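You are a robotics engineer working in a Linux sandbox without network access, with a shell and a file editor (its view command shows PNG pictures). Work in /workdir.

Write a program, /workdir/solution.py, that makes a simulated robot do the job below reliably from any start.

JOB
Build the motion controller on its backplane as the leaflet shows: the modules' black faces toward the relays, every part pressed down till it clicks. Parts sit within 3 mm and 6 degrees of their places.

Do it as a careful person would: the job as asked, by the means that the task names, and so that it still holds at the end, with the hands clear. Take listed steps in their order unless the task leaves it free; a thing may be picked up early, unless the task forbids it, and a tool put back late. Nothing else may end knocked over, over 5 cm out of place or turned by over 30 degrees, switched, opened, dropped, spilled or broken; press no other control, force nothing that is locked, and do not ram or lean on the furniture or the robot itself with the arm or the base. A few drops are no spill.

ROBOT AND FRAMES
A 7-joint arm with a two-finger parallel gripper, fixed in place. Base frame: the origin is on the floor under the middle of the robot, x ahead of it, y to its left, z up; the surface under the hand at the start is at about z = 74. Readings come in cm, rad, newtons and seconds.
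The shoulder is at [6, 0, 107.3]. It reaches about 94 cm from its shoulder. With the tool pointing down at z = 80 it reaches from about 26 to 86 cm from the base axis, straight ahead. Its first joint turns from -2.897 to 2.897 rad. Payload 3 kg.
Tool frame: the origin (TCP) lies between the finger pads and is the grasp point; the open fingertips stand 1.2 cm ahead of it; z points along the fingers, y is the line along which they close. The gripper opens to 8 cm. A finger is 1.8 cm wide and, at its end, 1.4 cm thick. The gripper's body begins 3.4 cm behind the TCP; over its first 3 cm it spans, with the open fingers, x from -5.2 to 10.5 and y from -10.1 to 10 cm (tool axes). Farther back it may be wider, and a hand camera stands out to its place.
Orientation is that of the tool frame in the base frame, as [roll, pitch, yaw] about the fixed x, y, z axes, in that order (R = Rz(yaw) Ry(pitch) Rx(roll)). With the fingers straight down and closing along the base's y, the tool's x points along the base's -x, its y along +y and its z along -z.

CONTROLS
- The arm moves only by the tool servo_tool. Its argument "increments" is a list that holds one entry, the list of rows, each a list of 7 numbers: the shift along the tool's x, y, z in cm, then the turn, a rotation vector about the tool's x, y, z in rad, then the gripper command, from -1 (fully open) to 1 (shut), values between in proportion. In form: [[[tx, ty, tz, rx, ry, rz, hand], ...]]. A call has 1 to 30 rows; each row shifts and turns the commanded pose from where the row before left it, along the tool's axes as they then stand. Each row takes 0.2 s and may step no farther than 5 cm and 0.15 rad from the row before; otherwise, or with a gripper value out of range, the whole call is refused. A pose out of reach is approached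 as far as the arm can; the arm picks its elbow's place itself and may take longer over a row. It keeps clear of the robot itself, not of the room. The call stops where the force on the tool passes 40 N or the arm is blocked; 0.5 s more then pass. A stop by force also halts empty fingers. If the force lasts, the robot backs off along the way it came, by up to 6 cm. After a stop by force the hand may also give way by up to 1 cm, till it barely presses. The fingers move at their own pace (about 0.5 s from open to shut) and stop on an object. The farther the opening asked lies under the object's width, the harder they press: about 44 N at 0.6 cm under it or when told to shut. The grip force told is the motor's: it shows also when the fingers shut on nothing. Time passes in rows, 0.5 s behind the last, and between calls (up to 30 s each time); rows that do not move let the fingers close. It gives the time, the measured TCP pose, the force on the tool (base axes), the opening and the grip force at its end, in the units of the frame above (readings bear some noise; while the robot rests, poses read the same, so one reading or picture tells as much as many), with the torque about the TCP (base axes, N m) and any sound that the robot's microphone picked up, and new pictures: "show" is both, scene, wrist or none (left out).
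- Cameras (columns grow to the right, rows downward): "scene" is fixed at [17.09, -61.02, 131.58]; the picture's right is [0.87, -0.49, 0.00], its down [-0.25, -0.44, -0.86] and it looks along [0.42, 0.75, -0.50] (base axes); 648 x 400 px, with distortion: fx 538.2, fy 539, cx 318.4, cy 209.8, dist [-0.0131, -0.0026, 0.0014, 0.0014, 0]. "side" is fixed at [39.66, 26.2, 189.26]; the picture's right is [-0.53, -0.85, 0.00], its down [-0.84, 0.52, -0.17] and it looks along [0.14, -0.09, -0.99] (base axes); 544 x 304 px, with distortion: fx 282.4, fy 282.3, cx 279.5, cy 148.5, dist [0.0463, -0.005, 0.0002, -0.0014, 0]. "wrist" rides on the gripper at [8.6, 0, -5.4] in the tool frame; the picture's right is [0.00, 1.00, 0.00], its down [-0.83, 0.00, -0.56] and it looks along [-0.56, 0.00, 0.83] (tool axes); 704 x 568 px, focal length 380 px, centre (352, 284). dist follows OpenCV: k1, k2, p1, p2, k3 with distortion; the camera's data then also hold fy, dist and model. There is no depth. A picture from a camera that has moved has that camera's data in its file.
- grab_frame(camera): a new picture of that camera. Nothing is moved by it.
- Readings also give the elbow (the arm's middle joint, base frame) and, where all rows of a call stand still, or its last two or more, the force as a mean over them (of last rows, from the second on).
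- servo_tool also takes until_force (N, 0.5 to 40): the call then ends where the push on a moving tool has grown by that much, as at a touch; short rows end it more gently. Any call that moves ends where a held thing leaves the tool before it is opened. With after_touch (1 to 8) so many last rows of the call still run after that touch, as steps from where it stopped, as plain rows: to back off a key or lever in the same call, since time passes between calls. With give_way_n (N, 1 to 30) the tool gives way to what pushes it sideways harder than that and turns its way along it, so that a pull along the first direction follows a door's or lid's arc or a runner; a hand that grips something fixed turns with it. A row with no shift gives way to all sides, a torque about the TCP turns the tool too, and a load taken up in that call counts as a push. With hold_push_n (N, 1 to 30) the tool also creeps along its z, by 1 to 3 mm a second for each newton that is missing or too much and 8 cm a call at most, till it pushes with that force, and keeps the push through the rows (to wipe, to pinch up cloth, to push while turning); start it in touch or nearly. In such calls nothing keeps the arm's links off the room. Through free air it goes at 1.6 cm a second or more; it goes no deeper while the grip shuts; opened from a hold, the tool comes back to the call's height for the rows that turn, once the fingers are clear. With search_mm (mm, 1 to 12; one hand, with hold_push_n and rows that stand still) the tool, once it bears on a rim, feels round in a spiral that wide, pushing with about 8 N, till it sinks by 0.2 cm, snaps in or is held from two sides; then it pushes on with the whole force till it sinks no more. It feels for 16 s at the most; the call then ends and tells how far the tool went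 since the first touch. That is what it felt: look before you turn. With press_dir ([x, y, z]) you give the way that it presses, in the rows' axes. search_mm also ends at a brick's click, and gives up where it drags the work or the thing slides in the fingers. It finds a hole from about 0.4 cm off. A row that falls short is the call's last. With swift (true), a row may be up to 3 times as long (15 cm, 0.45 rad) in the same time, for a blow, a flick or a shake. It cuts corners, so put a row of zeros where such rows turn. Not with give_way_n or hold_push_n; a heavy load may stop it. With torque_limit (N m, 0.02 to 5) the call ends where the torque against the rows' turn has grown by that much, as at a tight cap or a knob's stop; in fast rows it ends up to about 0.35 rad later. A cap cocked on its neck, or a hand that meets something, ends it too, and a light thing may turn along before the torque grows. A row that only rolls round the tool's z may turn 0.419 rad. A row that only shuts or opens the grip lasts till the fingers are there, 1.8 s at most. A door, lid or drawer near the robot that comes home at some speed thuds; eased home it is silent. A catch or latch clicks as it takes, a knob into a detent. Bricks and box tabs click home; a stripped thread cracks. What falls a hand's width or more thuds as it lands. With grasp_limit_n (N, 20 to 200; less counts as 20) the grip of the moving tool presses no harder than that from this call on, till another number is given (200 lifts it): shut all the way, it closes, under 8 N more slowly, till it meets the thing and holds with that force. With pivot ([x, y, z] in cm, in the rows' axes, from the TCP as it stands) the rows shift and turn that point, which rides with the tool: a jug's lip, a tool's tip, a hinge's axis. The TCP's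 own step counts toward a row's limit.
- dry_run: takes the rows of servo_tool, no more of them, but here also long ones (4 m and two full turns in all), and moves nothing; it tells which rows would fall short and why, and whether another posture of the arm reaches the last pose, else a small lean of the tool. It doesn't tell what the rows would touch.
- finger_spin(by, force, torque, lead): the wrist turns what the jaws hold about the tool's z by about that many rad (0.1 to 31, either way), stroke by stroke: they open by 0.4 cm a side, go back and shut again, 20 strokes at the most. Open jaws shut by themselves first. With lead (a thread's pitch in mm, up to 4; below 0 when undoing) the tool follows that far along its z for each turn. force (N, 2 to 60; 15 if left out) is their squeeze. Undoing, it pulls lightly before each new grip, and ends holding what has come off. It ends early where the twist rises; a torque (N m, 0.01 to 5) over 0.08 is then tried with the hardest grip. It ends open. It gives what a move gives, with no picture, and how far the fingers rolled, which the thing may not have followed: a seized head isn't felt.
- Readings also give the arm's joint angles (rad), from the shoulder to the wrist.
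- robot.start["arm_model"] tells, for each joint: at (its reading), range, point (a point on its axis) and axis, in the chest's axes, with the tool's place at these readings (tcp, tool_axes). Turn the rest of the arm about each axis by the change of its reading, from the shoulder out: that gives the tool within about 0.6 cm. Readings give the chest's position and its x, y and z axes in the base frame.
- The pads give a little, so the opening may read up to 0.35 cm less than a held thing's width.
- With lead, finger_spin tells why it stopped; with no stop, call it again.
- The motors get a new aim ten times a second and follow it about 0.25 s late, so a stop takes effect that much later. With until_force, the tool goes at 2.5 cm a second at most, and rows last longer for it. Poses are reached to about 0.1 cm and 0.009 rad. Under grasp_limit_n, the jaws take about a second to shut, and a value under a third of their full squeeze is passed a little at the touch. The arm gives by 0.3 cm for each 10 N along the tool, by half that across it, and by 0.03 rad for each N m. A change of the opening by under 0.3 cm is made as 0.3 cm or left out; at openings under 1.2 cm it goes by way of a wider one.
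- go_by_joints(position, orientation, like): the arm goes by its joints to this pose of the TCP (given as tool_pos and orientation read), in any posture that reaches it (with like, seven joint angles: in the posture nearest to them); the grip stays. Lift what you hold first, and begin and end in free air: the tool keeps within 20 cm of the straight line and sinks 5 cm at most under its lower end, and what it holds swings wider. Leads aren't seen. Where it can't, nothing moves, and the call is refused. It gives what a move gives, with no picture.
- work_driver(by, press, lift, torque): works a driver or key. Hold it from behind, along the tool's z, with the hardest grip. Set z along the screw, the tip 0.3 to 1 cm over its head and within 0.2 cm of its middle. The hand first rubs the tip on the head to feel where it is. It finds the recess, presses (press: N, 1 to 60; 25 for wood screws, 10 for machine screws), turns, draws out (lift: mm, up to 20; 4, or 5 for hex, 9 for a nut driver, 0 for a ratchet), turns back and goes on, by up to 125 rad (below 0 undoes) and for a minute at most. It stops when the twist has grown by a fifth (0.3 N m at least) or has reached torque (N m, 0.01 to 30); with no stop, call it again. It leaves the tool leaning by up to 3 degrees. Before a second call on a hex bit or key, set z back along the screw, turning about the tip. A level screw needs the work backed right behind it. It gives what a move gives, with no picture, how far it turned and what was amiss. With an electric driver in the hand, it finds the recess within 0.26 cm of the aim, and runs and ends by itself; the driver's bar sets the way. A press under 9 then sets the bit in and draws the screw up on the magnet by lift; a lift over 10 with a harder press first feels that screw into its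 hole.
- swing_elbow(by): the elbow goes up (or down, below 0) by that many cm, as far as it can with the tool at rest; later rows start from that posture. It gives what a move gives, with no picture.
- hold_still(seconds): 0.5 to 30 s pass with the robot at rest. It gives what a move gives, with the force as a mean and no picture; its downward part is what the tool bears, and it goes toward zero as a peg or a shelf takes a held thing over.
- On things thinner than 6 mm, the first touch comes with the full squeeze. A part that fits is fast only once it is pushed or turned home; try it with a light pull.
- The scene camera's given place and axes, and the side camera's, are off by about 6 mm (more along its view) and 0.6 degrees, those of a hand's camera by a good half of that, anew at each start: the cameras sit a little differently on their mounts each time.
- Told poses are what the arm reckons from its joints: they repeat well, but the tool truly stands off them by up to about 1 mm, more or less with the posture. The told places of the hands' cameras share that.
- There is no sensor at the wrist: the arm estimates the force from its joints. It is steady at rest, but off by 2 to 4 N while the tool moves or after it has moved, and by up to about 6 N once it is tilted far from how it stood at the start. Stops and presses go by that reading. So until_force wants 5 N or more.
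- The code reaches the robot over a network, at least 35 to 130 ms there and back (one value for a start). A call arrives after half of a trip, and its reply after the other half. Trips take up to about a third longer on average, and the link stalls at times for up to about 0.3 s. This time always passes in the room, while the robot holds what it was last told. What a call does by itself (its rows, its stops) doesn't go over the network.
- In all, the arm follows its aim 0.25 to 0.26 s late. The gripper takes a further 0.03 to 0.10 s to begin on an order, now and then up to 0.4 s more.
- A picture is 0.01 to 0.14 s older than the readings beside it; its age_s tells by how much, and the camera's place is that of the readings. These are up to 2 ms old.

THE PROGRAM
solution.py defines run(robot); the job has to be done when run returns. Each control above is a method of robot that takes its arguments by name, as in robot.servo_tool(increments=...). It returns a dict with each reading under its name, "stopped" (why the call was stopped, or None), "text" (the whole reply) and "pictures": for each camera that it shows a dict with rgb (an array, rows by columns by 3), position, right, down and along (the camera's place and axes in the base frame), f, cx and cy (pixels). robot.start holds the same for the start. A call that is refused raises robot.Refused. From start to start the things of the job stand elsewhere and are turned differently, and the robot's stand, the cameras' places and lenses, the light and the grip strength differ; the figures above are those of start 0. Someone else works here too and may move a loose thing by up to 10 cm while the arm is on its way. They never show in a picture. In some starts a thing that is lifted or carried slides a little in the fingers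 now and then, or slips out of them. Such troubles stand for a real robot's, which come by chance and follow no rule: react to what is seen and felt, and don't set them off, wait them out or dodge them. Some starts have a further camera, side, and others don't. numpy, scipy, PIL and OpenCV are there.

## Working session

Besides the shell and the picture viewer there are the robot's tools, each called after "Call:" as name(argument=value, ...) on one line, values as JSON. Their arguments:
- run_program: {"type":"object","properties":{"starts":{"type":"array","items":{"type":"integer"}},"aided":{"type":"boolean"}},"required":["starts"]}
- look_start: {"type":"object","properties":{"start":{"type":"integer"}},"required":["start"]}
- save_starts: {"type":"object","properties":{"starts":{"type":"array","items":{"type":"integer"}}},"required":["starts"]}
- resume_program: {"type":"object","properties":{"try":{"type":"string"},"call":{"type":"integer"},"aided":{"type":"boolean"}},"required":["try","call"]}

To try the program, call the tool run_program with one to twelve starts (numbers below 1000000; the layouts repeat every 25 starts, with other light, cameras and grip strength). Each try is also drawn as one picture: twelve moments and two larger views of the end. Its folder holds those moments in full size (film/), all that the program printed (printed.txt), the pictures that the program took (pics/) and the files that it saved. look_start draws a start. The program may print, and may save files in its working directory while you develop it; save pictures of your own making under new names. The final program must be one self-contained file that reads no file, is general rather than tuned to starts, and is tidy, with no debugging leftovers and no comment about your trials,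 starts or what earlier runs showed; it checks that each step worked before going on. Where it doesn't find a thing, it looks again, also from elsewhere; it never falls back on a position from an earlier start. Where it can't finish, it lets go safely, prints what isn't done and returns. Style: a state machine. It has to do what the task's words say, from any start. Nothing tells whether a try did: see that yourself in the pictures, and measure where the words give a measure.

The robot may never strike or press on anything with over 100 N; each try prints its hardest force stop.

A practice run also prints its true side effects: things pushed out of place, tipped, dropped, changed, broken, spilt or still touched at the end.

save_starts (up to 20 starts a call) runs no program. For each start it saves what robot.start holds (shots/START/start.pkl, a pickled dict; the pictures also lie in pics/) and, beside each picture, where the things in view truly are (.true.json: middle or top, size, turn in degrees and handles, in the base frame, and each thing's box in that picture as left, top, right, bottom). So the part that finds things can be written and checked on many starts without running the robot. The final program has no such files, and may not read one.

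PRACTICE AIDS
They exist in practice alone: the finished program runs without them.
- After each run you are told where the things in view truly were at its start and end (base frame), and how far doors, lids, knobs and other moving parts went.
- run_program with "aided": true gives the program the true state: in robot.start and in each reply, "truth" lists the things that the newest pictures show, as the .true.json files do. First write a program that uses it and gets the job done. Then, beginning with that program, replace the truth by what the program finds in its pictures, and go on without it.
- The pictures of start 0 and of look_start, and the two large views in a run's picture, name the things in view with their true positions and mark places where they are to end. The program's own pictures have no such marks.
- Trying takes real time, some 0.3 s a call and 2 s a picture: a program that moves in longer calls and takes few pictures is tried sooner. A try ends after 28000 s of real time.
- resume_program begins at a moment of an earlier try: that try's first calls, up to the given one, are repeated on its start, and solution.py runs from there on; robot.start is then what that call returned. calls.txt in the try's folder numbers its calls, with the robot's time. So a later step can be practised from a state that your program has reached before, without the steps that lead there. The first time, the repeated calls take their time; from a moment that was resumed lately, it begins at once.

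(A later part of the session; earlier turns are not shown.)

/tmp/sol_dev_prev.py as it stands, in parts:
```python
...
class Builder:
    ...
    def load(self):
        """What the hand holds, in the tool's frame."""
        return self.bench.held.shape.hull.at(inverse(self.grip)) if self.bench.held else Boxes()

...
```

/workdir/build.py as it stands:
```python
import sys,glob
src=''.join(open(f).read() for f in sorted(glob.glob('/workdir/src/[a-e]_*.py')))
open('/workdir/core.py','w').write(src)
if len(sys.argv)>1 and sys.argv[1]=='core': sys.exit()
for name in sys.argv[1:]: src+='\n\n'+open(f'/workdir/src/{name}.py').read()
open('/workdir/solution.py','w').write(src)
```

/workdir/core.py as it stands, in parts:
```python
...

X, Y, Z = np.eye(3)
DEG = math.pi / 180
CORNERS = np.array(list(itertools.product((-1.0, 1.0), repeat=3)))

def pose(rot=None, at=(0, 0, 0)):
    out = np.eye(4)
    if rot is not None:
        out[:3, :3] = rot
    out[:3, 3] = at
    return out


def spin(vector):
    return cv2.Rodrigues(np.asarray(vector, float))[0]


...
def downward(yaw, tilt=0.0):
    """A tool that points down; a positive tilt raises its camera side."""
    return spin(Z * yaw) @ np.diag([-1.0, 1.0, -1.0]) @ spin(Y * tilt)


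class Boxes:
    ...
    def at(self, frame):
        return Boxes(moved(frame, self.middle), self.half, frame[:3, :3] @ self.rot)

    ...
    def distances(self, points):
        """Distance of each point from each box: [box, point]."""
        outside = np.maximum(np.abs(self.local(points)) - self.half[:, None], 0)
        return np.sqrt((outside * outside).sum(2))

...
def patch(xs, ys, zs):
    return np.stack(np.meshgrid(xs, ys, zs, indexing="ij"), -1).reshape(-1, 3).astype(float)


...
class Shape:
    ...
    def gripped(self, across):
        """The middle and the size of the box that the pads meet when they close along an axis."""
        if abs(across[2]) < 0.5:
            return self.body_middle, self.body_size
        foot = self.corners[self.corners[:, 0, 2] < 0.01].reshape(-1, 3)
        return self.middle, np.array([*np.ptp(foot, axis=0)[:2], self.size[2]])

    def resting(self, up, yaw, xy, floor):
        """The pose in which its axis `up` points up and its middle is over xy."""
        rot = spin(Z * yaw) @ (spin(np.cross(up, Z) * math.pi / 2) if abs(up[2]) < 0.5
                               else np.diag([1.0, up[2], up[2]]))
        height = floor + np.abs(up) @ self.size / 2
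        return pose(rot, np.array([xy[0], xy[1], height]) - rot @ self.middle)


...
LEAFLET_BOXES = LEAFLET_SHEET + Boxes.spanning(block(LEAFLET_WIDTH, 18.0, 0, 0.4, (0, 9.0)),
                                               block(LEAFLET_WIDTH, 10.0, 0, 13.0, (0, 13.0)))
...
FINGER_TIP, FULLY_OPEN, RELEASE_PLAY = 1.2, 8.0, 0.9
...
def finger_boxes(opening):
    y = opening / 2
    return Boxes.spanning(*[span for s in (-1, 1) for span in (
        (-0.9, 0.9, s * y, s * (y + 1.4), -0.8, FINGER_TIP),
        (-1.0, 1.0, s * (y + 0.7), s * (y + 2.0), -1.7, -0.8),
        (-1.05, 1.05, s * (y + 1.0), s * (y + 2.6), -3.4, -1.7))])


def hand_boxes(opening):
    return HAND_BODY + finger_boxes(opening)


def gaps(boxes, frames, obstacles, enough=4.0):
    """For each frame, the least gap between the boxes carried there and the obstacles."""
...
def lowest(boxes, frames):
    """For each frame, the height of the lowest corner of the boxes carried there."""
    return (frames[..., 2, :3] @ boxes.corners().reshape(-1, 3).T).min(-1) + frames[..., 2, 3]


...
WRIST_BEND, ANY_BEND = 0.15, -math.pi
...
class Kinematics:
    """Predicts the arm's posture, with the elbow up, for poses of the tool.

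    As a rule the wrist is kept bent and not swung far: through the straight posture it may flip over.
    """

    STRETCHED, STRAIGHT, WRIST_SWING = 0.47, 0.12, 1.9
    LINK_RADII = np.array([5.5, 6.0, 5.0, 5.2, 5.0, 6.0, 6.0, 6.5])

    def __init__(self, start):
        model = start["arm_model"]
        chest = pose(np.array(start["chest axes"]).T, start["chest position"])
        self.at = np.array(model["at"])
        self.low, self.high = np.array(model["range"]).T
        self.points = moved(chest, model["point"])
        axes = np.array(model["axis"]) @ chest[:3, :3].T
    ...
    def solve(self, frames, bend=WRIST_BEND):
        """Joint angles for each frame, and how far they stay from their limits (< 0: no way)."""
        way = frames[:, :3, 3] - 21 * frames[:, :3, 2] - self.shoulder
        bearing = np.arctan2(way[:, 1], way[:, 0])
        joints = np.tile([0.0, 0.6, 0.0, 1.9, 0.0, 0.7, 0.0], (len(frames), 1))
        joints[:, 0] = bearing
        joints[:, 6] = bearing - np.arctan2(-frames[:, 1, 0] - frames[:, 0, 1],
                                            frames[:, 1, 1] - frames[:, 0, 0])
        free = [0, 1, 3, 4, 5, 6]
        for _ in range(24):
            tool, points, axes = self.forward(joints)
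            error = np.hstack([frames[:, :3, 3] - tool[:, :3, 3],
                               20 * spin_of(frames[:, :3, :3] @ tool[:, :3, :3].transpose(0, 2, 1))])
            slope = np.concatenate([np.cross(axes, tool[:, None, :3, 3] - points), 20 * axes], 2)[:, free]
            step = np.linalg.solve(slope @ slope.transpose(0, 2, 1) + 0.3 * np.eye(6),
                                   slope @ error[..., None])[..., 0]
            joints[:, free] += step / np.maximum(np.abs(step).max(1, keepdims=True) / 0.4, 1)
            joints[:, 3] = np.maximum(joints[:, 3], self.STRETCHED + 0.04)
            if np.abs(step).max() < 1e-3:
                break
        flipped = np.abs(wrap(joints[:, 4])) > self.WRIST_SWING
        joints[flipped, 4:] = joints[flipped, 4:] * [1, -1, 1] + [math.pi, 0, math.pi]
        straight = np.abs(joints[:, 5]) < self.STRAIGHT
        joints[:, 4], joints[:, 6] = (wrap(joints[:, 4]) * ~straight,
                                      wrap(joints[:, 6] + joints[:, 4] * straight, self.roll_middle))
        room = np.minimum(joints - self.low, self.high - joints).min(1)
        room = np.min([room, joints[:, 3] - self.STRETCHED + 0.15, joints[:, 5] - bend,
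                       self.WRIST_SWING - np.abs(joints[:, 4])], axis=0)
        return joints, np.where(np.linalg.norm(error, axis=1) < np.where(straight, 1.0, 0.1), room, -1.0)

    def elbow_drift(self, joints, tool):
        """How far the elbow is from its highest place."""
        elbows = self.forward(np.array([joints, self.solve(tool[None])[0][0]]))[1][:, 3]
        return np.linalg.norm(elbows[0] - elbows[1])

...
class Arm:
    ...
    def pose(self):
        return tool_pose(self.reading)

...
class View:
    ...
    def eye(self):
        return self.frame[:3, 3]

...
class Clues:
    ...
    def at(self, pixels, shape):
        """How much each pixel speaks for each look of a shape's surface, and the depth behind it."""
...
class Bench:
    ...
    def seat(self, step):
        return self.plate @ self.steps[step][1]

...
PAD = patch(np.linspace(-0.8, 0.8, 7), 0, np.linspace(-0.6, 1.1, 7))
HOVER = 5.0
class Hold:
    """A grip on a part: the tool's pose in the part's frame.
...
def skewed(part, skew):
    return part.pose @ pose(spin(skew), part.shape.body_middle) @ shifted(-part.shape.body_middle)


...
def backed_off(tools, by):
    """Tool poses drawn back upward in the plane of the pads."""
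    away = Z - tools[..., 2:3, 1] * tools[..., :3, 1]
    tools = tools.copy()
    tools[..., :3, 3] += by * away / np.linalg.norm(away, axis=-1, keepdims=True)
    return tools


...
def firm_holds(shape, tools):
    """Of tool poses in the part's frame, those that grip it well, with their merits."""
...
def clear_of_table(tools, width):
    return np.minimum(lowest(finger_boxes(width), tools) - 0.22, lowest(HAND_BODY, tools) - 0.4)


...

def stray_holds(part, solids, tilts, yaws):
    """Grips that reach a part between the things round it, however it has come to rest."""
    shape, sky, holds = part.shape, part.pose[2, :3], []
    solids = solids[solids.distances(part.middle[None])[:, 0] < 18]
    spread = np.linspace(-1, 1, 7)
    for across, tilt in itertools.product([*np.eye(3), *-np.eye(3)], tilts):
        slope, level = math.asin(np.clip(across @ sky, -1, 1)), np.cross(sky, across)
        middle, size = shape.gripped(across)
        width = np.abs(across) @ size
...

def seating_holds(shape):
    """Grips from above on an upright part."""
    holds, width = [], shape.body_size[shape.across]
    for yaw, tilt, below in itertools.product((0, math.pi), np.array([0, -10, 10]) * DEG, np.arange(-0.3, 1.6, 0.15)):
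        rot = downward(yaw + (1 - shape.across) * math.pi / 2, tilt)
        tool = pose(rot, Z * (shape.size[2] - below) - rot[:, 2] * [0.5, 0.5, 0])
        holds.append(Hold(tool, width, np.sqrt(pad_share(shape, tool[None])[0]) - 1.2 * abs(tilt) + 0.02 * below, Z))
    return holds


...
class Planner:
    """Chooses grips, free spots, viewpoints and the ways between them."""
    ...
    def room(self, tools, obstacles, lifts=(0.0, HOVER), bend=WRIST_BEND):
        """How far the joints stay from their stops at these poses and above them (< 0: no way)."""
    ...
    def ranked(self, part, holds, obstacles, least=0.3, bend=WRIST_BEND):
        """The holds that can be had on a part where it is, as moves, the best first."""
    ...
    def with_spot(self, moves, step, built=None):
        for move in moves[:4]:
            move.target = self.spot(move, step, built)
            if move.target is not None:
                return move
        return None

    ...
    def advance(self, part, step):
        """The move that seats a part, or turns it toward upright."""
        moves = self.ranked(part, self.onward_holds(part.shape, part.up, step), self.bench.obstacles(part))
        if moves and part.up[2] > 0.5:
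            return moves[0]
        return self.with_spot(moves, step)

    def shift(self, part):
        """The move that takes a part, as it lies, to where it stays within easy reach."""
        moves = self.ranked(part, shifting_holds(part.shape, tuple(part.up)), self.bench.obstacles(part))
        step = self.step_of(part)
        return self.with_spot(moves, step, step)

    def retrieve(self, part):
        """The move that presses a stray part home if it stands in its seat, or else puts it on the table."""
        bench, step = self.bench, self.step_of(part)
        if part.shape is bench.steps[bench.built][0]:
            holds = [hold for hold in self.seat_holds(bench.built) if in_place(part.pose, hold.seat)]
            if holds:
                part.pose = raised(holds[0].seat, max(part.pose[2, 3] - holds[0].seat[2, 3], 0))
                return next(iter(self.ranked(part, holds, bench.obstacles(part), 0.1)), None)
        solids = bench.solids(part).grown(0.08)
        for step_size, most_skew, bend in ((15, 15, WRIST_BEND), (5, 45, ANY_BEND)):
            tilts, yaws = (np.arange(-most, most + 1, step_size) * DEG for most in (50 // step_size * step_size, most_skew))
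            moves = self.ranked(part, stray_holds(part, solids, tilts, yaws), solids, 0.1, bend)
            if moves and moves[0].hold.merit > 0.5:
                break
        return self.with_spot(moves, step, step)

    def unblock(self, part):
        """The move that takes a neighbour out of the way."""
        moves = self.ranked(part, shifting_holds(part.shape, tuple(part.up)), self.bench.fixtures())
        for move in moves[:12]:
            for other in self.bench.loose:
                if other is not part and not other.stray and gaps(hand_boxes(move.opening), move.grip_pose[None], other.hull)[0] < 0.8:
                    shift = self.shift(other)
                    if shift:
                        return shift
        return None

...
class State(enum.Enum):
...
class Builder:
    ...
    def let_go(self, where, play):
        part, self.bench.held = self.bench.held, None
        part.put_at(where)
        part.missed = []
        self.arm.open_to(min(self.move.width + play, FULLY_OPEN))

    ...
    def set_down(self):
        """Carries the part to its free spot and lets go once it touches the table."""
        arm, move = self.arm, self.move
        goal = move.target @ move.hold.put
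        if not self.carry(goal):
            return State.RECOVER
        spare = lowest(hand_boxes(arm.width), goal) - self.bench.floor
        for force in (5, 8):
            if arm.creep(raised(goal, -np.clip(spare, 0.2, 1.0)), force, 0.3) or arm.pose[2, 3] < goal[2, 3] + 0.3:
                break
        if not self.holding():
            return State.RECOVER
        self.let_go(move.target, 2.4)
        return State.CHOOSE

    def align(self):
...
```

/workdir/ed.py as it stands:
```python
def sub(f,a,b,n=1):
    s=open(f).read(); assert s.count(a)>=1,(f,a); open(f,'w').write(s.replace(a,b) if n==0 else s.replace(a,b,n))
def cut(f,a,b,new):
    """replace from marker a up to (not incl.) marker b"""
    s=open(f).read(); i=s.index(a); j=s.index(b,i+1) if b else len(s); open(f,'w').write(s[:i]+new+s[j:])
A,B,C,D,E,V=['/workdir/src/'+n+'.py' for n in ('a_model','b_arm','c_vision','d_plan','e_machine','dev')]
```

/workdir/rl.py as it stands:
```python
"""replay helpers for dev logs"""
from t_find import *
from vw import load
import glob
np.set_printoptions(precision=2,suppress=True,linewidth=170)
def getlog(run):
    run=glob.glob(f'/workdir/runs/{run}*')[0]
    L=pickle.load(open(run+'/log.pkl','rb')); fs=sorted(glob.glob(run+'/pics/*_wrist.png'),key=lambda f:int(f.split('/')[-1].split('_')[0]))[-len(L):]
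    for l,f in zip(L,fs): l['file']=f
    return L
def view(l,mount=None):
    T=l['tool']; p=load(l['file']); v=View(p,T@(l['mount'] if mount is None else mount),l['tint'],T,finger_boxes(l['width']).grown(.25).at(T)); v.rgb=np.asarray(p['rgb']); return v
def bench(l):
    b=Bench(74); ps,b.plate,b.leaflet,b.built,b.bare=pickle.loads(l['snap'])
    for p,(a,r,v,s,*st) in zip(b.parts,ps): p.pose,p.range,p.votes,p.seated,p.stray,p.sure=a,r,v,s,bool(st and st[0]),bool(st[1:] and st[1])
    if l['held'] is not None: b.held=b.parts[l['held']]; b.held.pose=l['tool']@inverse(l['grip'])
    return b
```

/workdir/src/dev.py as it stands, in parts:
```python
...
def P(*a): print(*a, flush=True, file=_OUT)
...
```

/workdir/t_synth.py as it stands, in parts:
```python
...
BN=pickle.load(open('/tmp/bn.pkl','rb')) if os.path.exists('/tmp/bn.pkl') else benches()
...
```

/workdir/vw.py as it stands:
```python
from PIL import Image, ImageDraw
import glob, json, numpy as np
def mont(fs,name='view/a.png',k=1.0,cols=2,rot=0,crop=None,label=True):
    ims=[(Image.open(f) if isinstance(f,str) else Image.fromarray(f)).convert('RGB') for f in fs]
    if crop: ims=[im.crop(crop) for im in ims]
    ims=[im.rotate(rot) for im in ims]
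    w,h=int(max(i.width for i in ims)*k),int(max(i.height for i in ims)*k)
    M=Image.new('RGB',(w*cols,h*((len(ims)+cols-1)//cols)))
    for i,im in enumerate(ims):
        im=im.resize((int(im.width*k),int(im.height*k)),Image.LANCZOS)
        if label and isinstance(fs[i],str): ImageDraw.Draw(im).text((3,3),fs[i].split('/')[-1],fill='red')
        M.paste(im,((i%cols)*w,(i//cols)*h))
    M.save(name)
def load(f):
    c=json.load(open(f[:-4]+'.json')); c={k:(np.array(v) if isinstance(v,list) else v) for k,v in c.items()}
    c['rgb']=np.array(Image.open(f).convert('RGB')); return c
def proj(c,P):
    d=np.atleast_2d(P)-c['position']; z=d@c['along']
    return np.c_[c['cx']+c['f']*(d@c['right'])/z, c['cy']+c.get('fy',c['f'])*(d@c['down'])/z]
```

```bash
cd /workdir && cat > /tmp/e6.py <<'EOF'
from ed import *
cut(D,'def stray_holds(','def seating_holds(','''def stray_stances(part):
    """Ways to set the hand on a part in any pose: (tool poses over its body, their merits, width, up, skew).

    The jaws may stand askew, turned about the upright and about a level axis.
    """
    shape, sky, spread = part.shape, part.pose[2, :3], np.linspace(-1, 1, 7)
    for across, tilt in itertools.product(AXES, np.arange(-50, 51, 5) * DEG):
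        slope, level = math.asin(np.clip(across @ sky, -1, 1)), np.cross(sky, across)
        middle, size = shape.gripped(across)
        width = np.abs(across) @ size
        if abs(slope) > 55 * DEG:
            continue
        level /= np.linalg.norm(level)
        ahead = spin(across * tilt) @ np.cross(level, across)
        grid = patch(*[0 if closing else spread for closing in across])
        tools = np.tile(pose(np.column_stack([np.cross(across, ahead), across, ahead])), (len(grid), 1, 1))
        tools[:, :3, 3] = middle + grid * (size / 2 + 0.15) - PAD[:, 2].mean() * ahead
        tools, merits = firm_holds(shape, tools)
        up = AXES[(AXES @ ahead).argmin()]
        merits += np.minimum(clear_of_table(shape.resting(up, 0.0, (0, 0), 0.0) @ tools, width) + 0.3, 0)
        rolls = np.arange(-0.5, 0.51, 0.1)
        rolls = rolls[(rolls > min(slope, 0) - 0.33) & (rolls < max(slope, 0) + 0.33)]
        for roll, yaw in itertools.product(rolls, np.arange(-42, 43, 7) * DEG) if len(tools) else ():
            awkward = 1.2 * math.hypot(roll, yaw) + 0.6 * abs(roll - slope) + 0.2 * abs(tilt)
            yield tools, merits - awkward, width, up, (roll * level + yaw * sky).round(6)


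def stray_holds(part, solids, in_reach):
    """Grips that reach a part between the things round it, the most promising first."""
    solids = solids[solids.distances(part.middle[None])[:, 0] < 18]
    for tools, merits, width, up, skew in sorted(stray_stances(part), key=lambda stance: -stance[1].max()):
        needed = np.abs(spin(skew) @ tools[0, :3, 1]) @ part.shape.size
        frames, hand = skewed(part, skew) @ tools, hand_boxes(needed + 1.0)
        gap = np.where(in_reach(frames) & (needed < FULLY_OPEN - 0.7), 0.5, 0.0)
        for boxes, by in ((hand, 0), (finger_boxes(width + 0.3), 0), (hand, 1.5), (hand, 3), (hand, HOVER)):
            free = gap > 0.1
            if free.any():
                gap[free] = np.minimum(gap[free], gaps(boxes, backed_off(frames[free], by), solids, 0.5))
        if gap.max() > 0.1:
            score = np.where(gap > 0.1, merits + 0.6 * gap, -np.inf)
            yield Hold(tools[score.argmax()], width, score.max(), up, skew=skew)


''')
sub(A,"X, Y, Z = np.eye(3)\n","X, Y, Z = np.eye(3)\nAXES = np.array([X, Y, Z, -X, -Y, -Z])\n")
cut(D,'''        for step_size, most_skew, bend in''','''    def unblock''','''        holds = stray_holds(part, solids, self.kinematics.in_reach)
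        while some := list(itertools.islice(holds, 200)):
            moves = self.ranked(part, some, solids, 0.1)
            if not moves or moves[0].hold.merit < 0.4:
                moves = self.ranked(part, some, solids, 0.1, ANY_BEND)
            if move := self.with_spot(moves, step, step):
                return move
        return None

''')
sub(B,'''    def elbow_drift(''','''    def in_reach(self, frames):
        """A quick test of whether the arm is long enough for these poses."""
        way = frames[:, :3, 3] - self.HAND_LENGTH * frames[:, :3, 2] - self.shoulder
        along = (way * frames[:, :3, 2]).sum(1)
        beside = np.linalg.norm(way - along[:, None] * frames[:, :3, 2], axis=1)
        return np.hypot(along, beside - self.WRIST_OFFSET) < self.LONGEST

    def elbow_drift(''')
sub(B,'''    LINK_RADII =''','''    HAND_LENGTH, WRIST_OFFSET, LONGEST = 21.0, 8.8, 71.7
    LINK_RADII =''')
sub(B,"way = frames[:, :3, 3] - 21 * frames[:, :3, 2] - self.shoulder","way = frames[:, :3, 3] - self.HAND_LENGTH * frames[:, :3, 2] - self.shoulder")
sub(E,'''        spare = lowest(hand_boxes(arm.width), goal) - self.bench.floor
''','''        spare = lowest(hand_boxes(arm.width), goal) - self.bench.floor - 0.1
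''')
sub(E,"np.clip(spare, 0.2, 1.0)","np.clip(spare, 0.1, 1.0)")
sub(E,'''        self.let_go(move.target, 2.4)
        return State.CHOOSE''','''        self.let_go(move.target, 2.4)
        move.part.sure = not move.hold.skew.any()
        return State.CHOOSE''')
EOF
./py /tmp/e6.py && python3 build.py core && cat > /tmp/t_reach.py <<'EOF'
from rl import *
S=pickle.load(open('shots/18/start.pkl','rb')); K=Kinematics(S)
m=S['arm_model']; print(np.array(m['point']).round(1).tolist(), m['tcp'])
rng=np.random.default_rng(0); F=[]
for i in range(3000):
    a=rng.uniform(-.7,.7); r=rng.uniform(72,95); F.append(pose(spin(Z*a)@downward(rng.uniform(-1.5,1.5),rng.uniform(-.3,.9))@spin(X*rng.uniform(-.3,.3)),[6+r*math.cos(a),r*math.sin(a),rng.uniform(75,82)]))
F=np.array(F); q,room=K.solve(F)
way=F[:,:3,3]-21*F[:,:3,2]-K.shoulder; al=(way*F[:,:3,2]).sum(1); d=np.hypot(al,np.linalg.norm(way-al[:,None]*F[:,:3,2],axis=1)-8.8)
for lo in np.arange(69.5,73,.25):
    k=(d>=lo)&(d<lo+.25); print(lo,k.sum(),'%.2f'%(room[k]>.08).mean(),'%.2f'%np.median(q[k,3]),end=' | ')
EOF
./py /tmp/t_reach.py
```

```text
[[6.0, 0.0, 0.0], [6.0, 0.0, 0.0], [-5.5, -1.7, 29.4], [2.0, -0.4, 32.4], [39.4, 5.5, 21.7], [39.4, 5.5, 21.7], [48.0, 6.9, 11.0]] [48.02, 6.86, 0.96]
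69.5 23 1.00 0.97 | 69.75 20 1.00 0.94 | 70.0 24 1.00 0.91 | 70.25 20 1.00 0.87 | 70.5 20 1.00 0.85 | 70.75 19 1.00 0.80 | 71.0 26 1.00 0.76 | 71.25 19 1.00 0.72 | 71.5 25 1.00 0.63 | 71.75 22 0.64 0.54 | 72.0 22 0.00 0.51 | 72.25 24 0.00 0.51 | 72.5 21 0.00 0.60 | 72.75 21 0.00 0.69 | 
```

```bash
cd /workdir && export OMP_NUM_THREADS=1 OPENBLAS_NUM_THREADS=1; time ./py t_synth.py 0 3 33 45 54 55 86 99 113 171 172 173 206 222 239 1 2 4; cat > t_far.py <<'EOF'
"""parts of the real layouts that lie far out, near in or by the leaflet, with random headings: is there a move?"""
from t_synth import *
def cases():
    out=[]
    for k in sorted(BN):
        b=bench(dict(snap=BN[k],held=None)); S=pickle.load(open(f'shots/{k}/start.pkl','rb')); sh=Kinematics(S).shoulder
        for i,p in enumerate(b.parts):
            if p.pose is None or p.seated: continue
            r=np.linalg.norm((p.middle-sh)[:2]); lf=LEAFLET_BOXES.at(b.leaflet).distances(p.middle[None]).min()
            if r>78 or r<29 or (lf<7 and r>70): out.append((k,i,r,lf))
    return out
def make2(k,i,yaw,flip):
    b=bench(dict(snap=BN[k],held=None)); part=b.parts[i]
    step=min(j for j,(s,_) in enumerate(b.steps) if s is part.shape)
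    same=[p for p in b.parts if p.shape is part.shape]; step=step+len(same)-1
    for j,p in enumerate(b.parts):
        p.sure=True; p.stray=False
        if p.pose is None: p.pose=p.shape.resting(X,0,(0,-80),b.floor)
    b.parts[i],b.parts[step]=b.parts[step],b.parts[i]
    for j in range(step): b.parts[j].seated=True; b.parts[j].pose=b.seat(j)
    b.built=step; part.pose=part.shape.resting(X*flip,yaw,part.middle,b.floor)
    return b,part,Planner(None,Kinematics(pickle.load(open(f'shots/{k}/start.pkl','rb'))),b)
def two(a):
    k,i,r,lf=a; out=[]
    for n,yaw in enumerate(np.arange(0,180,22.5)):
        b,part,pl=make2(k,i,yaw*DEG+.1*k,(-1)**n); t=time.process_time()
        mv=pl.advance(part,b.built) or pl.shift(part); tag='.'
        if not mv:
            part.stray=True; mv=pl.retrieve(part); tag='X' if not mv else '(%.1f/%.0f)'%(mv.hold.merit,np.degrees(np.linalg.norm(mv.hold.skew)))
        out.append(tag)
    return 'L%d %s r%.0f lf%.0f '%(k,part.shape.name[:10],r,lf),''.join(out)
if __name__=='__main__':
    C=cases(); print(len(C),'parts')
    with Pool(2) as P:
        for a,t in P.imap(two,C):
            if t.strip('.'): print(a,t,flush=True)
EOF
time timeout 520 ./py t_far.py
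```

```text
45 L20 fuse carrier 15 [ 2.4 -4.2  1.9] [0 1 0] r52 -0.02 skew 19
54 L4 memory block 7 [-5.6  8.8  0.9] [1 0 0] r69 0.14 skew 28
55 L5 fuse carrier 16 [13.4  3.7  3.4] [0 1 0] r57 0.12 skew 42
86 L11 fuse carrier 16 [ 8.7 -1.8  1.9] [0 1 0] r48 0.11 skew 28
113 L13 memory block 7 [-0.3 14.2  1.4] [ 0  0 -1] r65 NONE
172 L22 memory block 7 [-8.   8.   0.9] [1 0 0] r77 NONE
173 L23 relay 14 [-1.2 -3.8  2.6] [1 0 0] r53 0.01 skew 21
25 layouts; none 2 weak 5 of 18 time 27.3 max 58.3
60 parts
L1 axis modul r88 lf9  ....(0.7/6)...
L4 input modu r89 lf11  ..(0.6/6)...(0.6/6).
L6 green term r86 lf6  (0.3/7)...(0.2/14)...
L18 memory blo r75 lf5  ...(0.8/0).(0.6/7)..
L18 yellow ter r85 lf5  ...(-0.2/28)...(-0.3/35)
L18 relay r84 lf5  (0.9/0)(0.8/7)....(0.6/14)(0.9/0)
L22 memory blo r80 lf10  ..(0.5/14).(0.9/0).(0.6/14).
L22 relay r80 lf10  (0.8/0)(0.8/0)(0.7/7)(0.5/14)(1.1/0)(0.9/0)(1.0/7)(0.4/14)
real	4m15.097s
user	8m2.083s
sys	0m10.099s

real	3m21.769s
user	5m22.337s
sys	0m2.324s
```

```bash
cd /workdir; ls; wc -l src/*.py
```

```text
an.sh
ba.pkl
ba.py
build.py
cases
col.py
core.py
cv.py
drops.py
ed.py
exp1.py
exp2.py
exp3.py
exp4.py
he.py
lg.sh
lib0.py
meas.py
mkcases.py
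pics
plates.pkl
py
rl.py
runs
shots
sm.sh
solution.py
src
st.sh
start0
t_cases.py
t_far.py
t_find.py
t_held.py
t_holds.py
t_lab.py
t_lbl.py
t_mem.py
t_mem2.py
t_mem3.py
t_mem4.py
t_memuse.py
t_plate.py
t_route.py
t_seat.py
t_stray.py
t_syn2.py
t_synth.py
view
vw.py
   283 src/a_model.py
   278 src/b_arm.py
   672 src/c_vision.py
   602 src/d_plan.py
    99 src/dev.py
   424 src/e_machine.py
     1 src/inj.py
     1 src/stop.py
  2360 total
```

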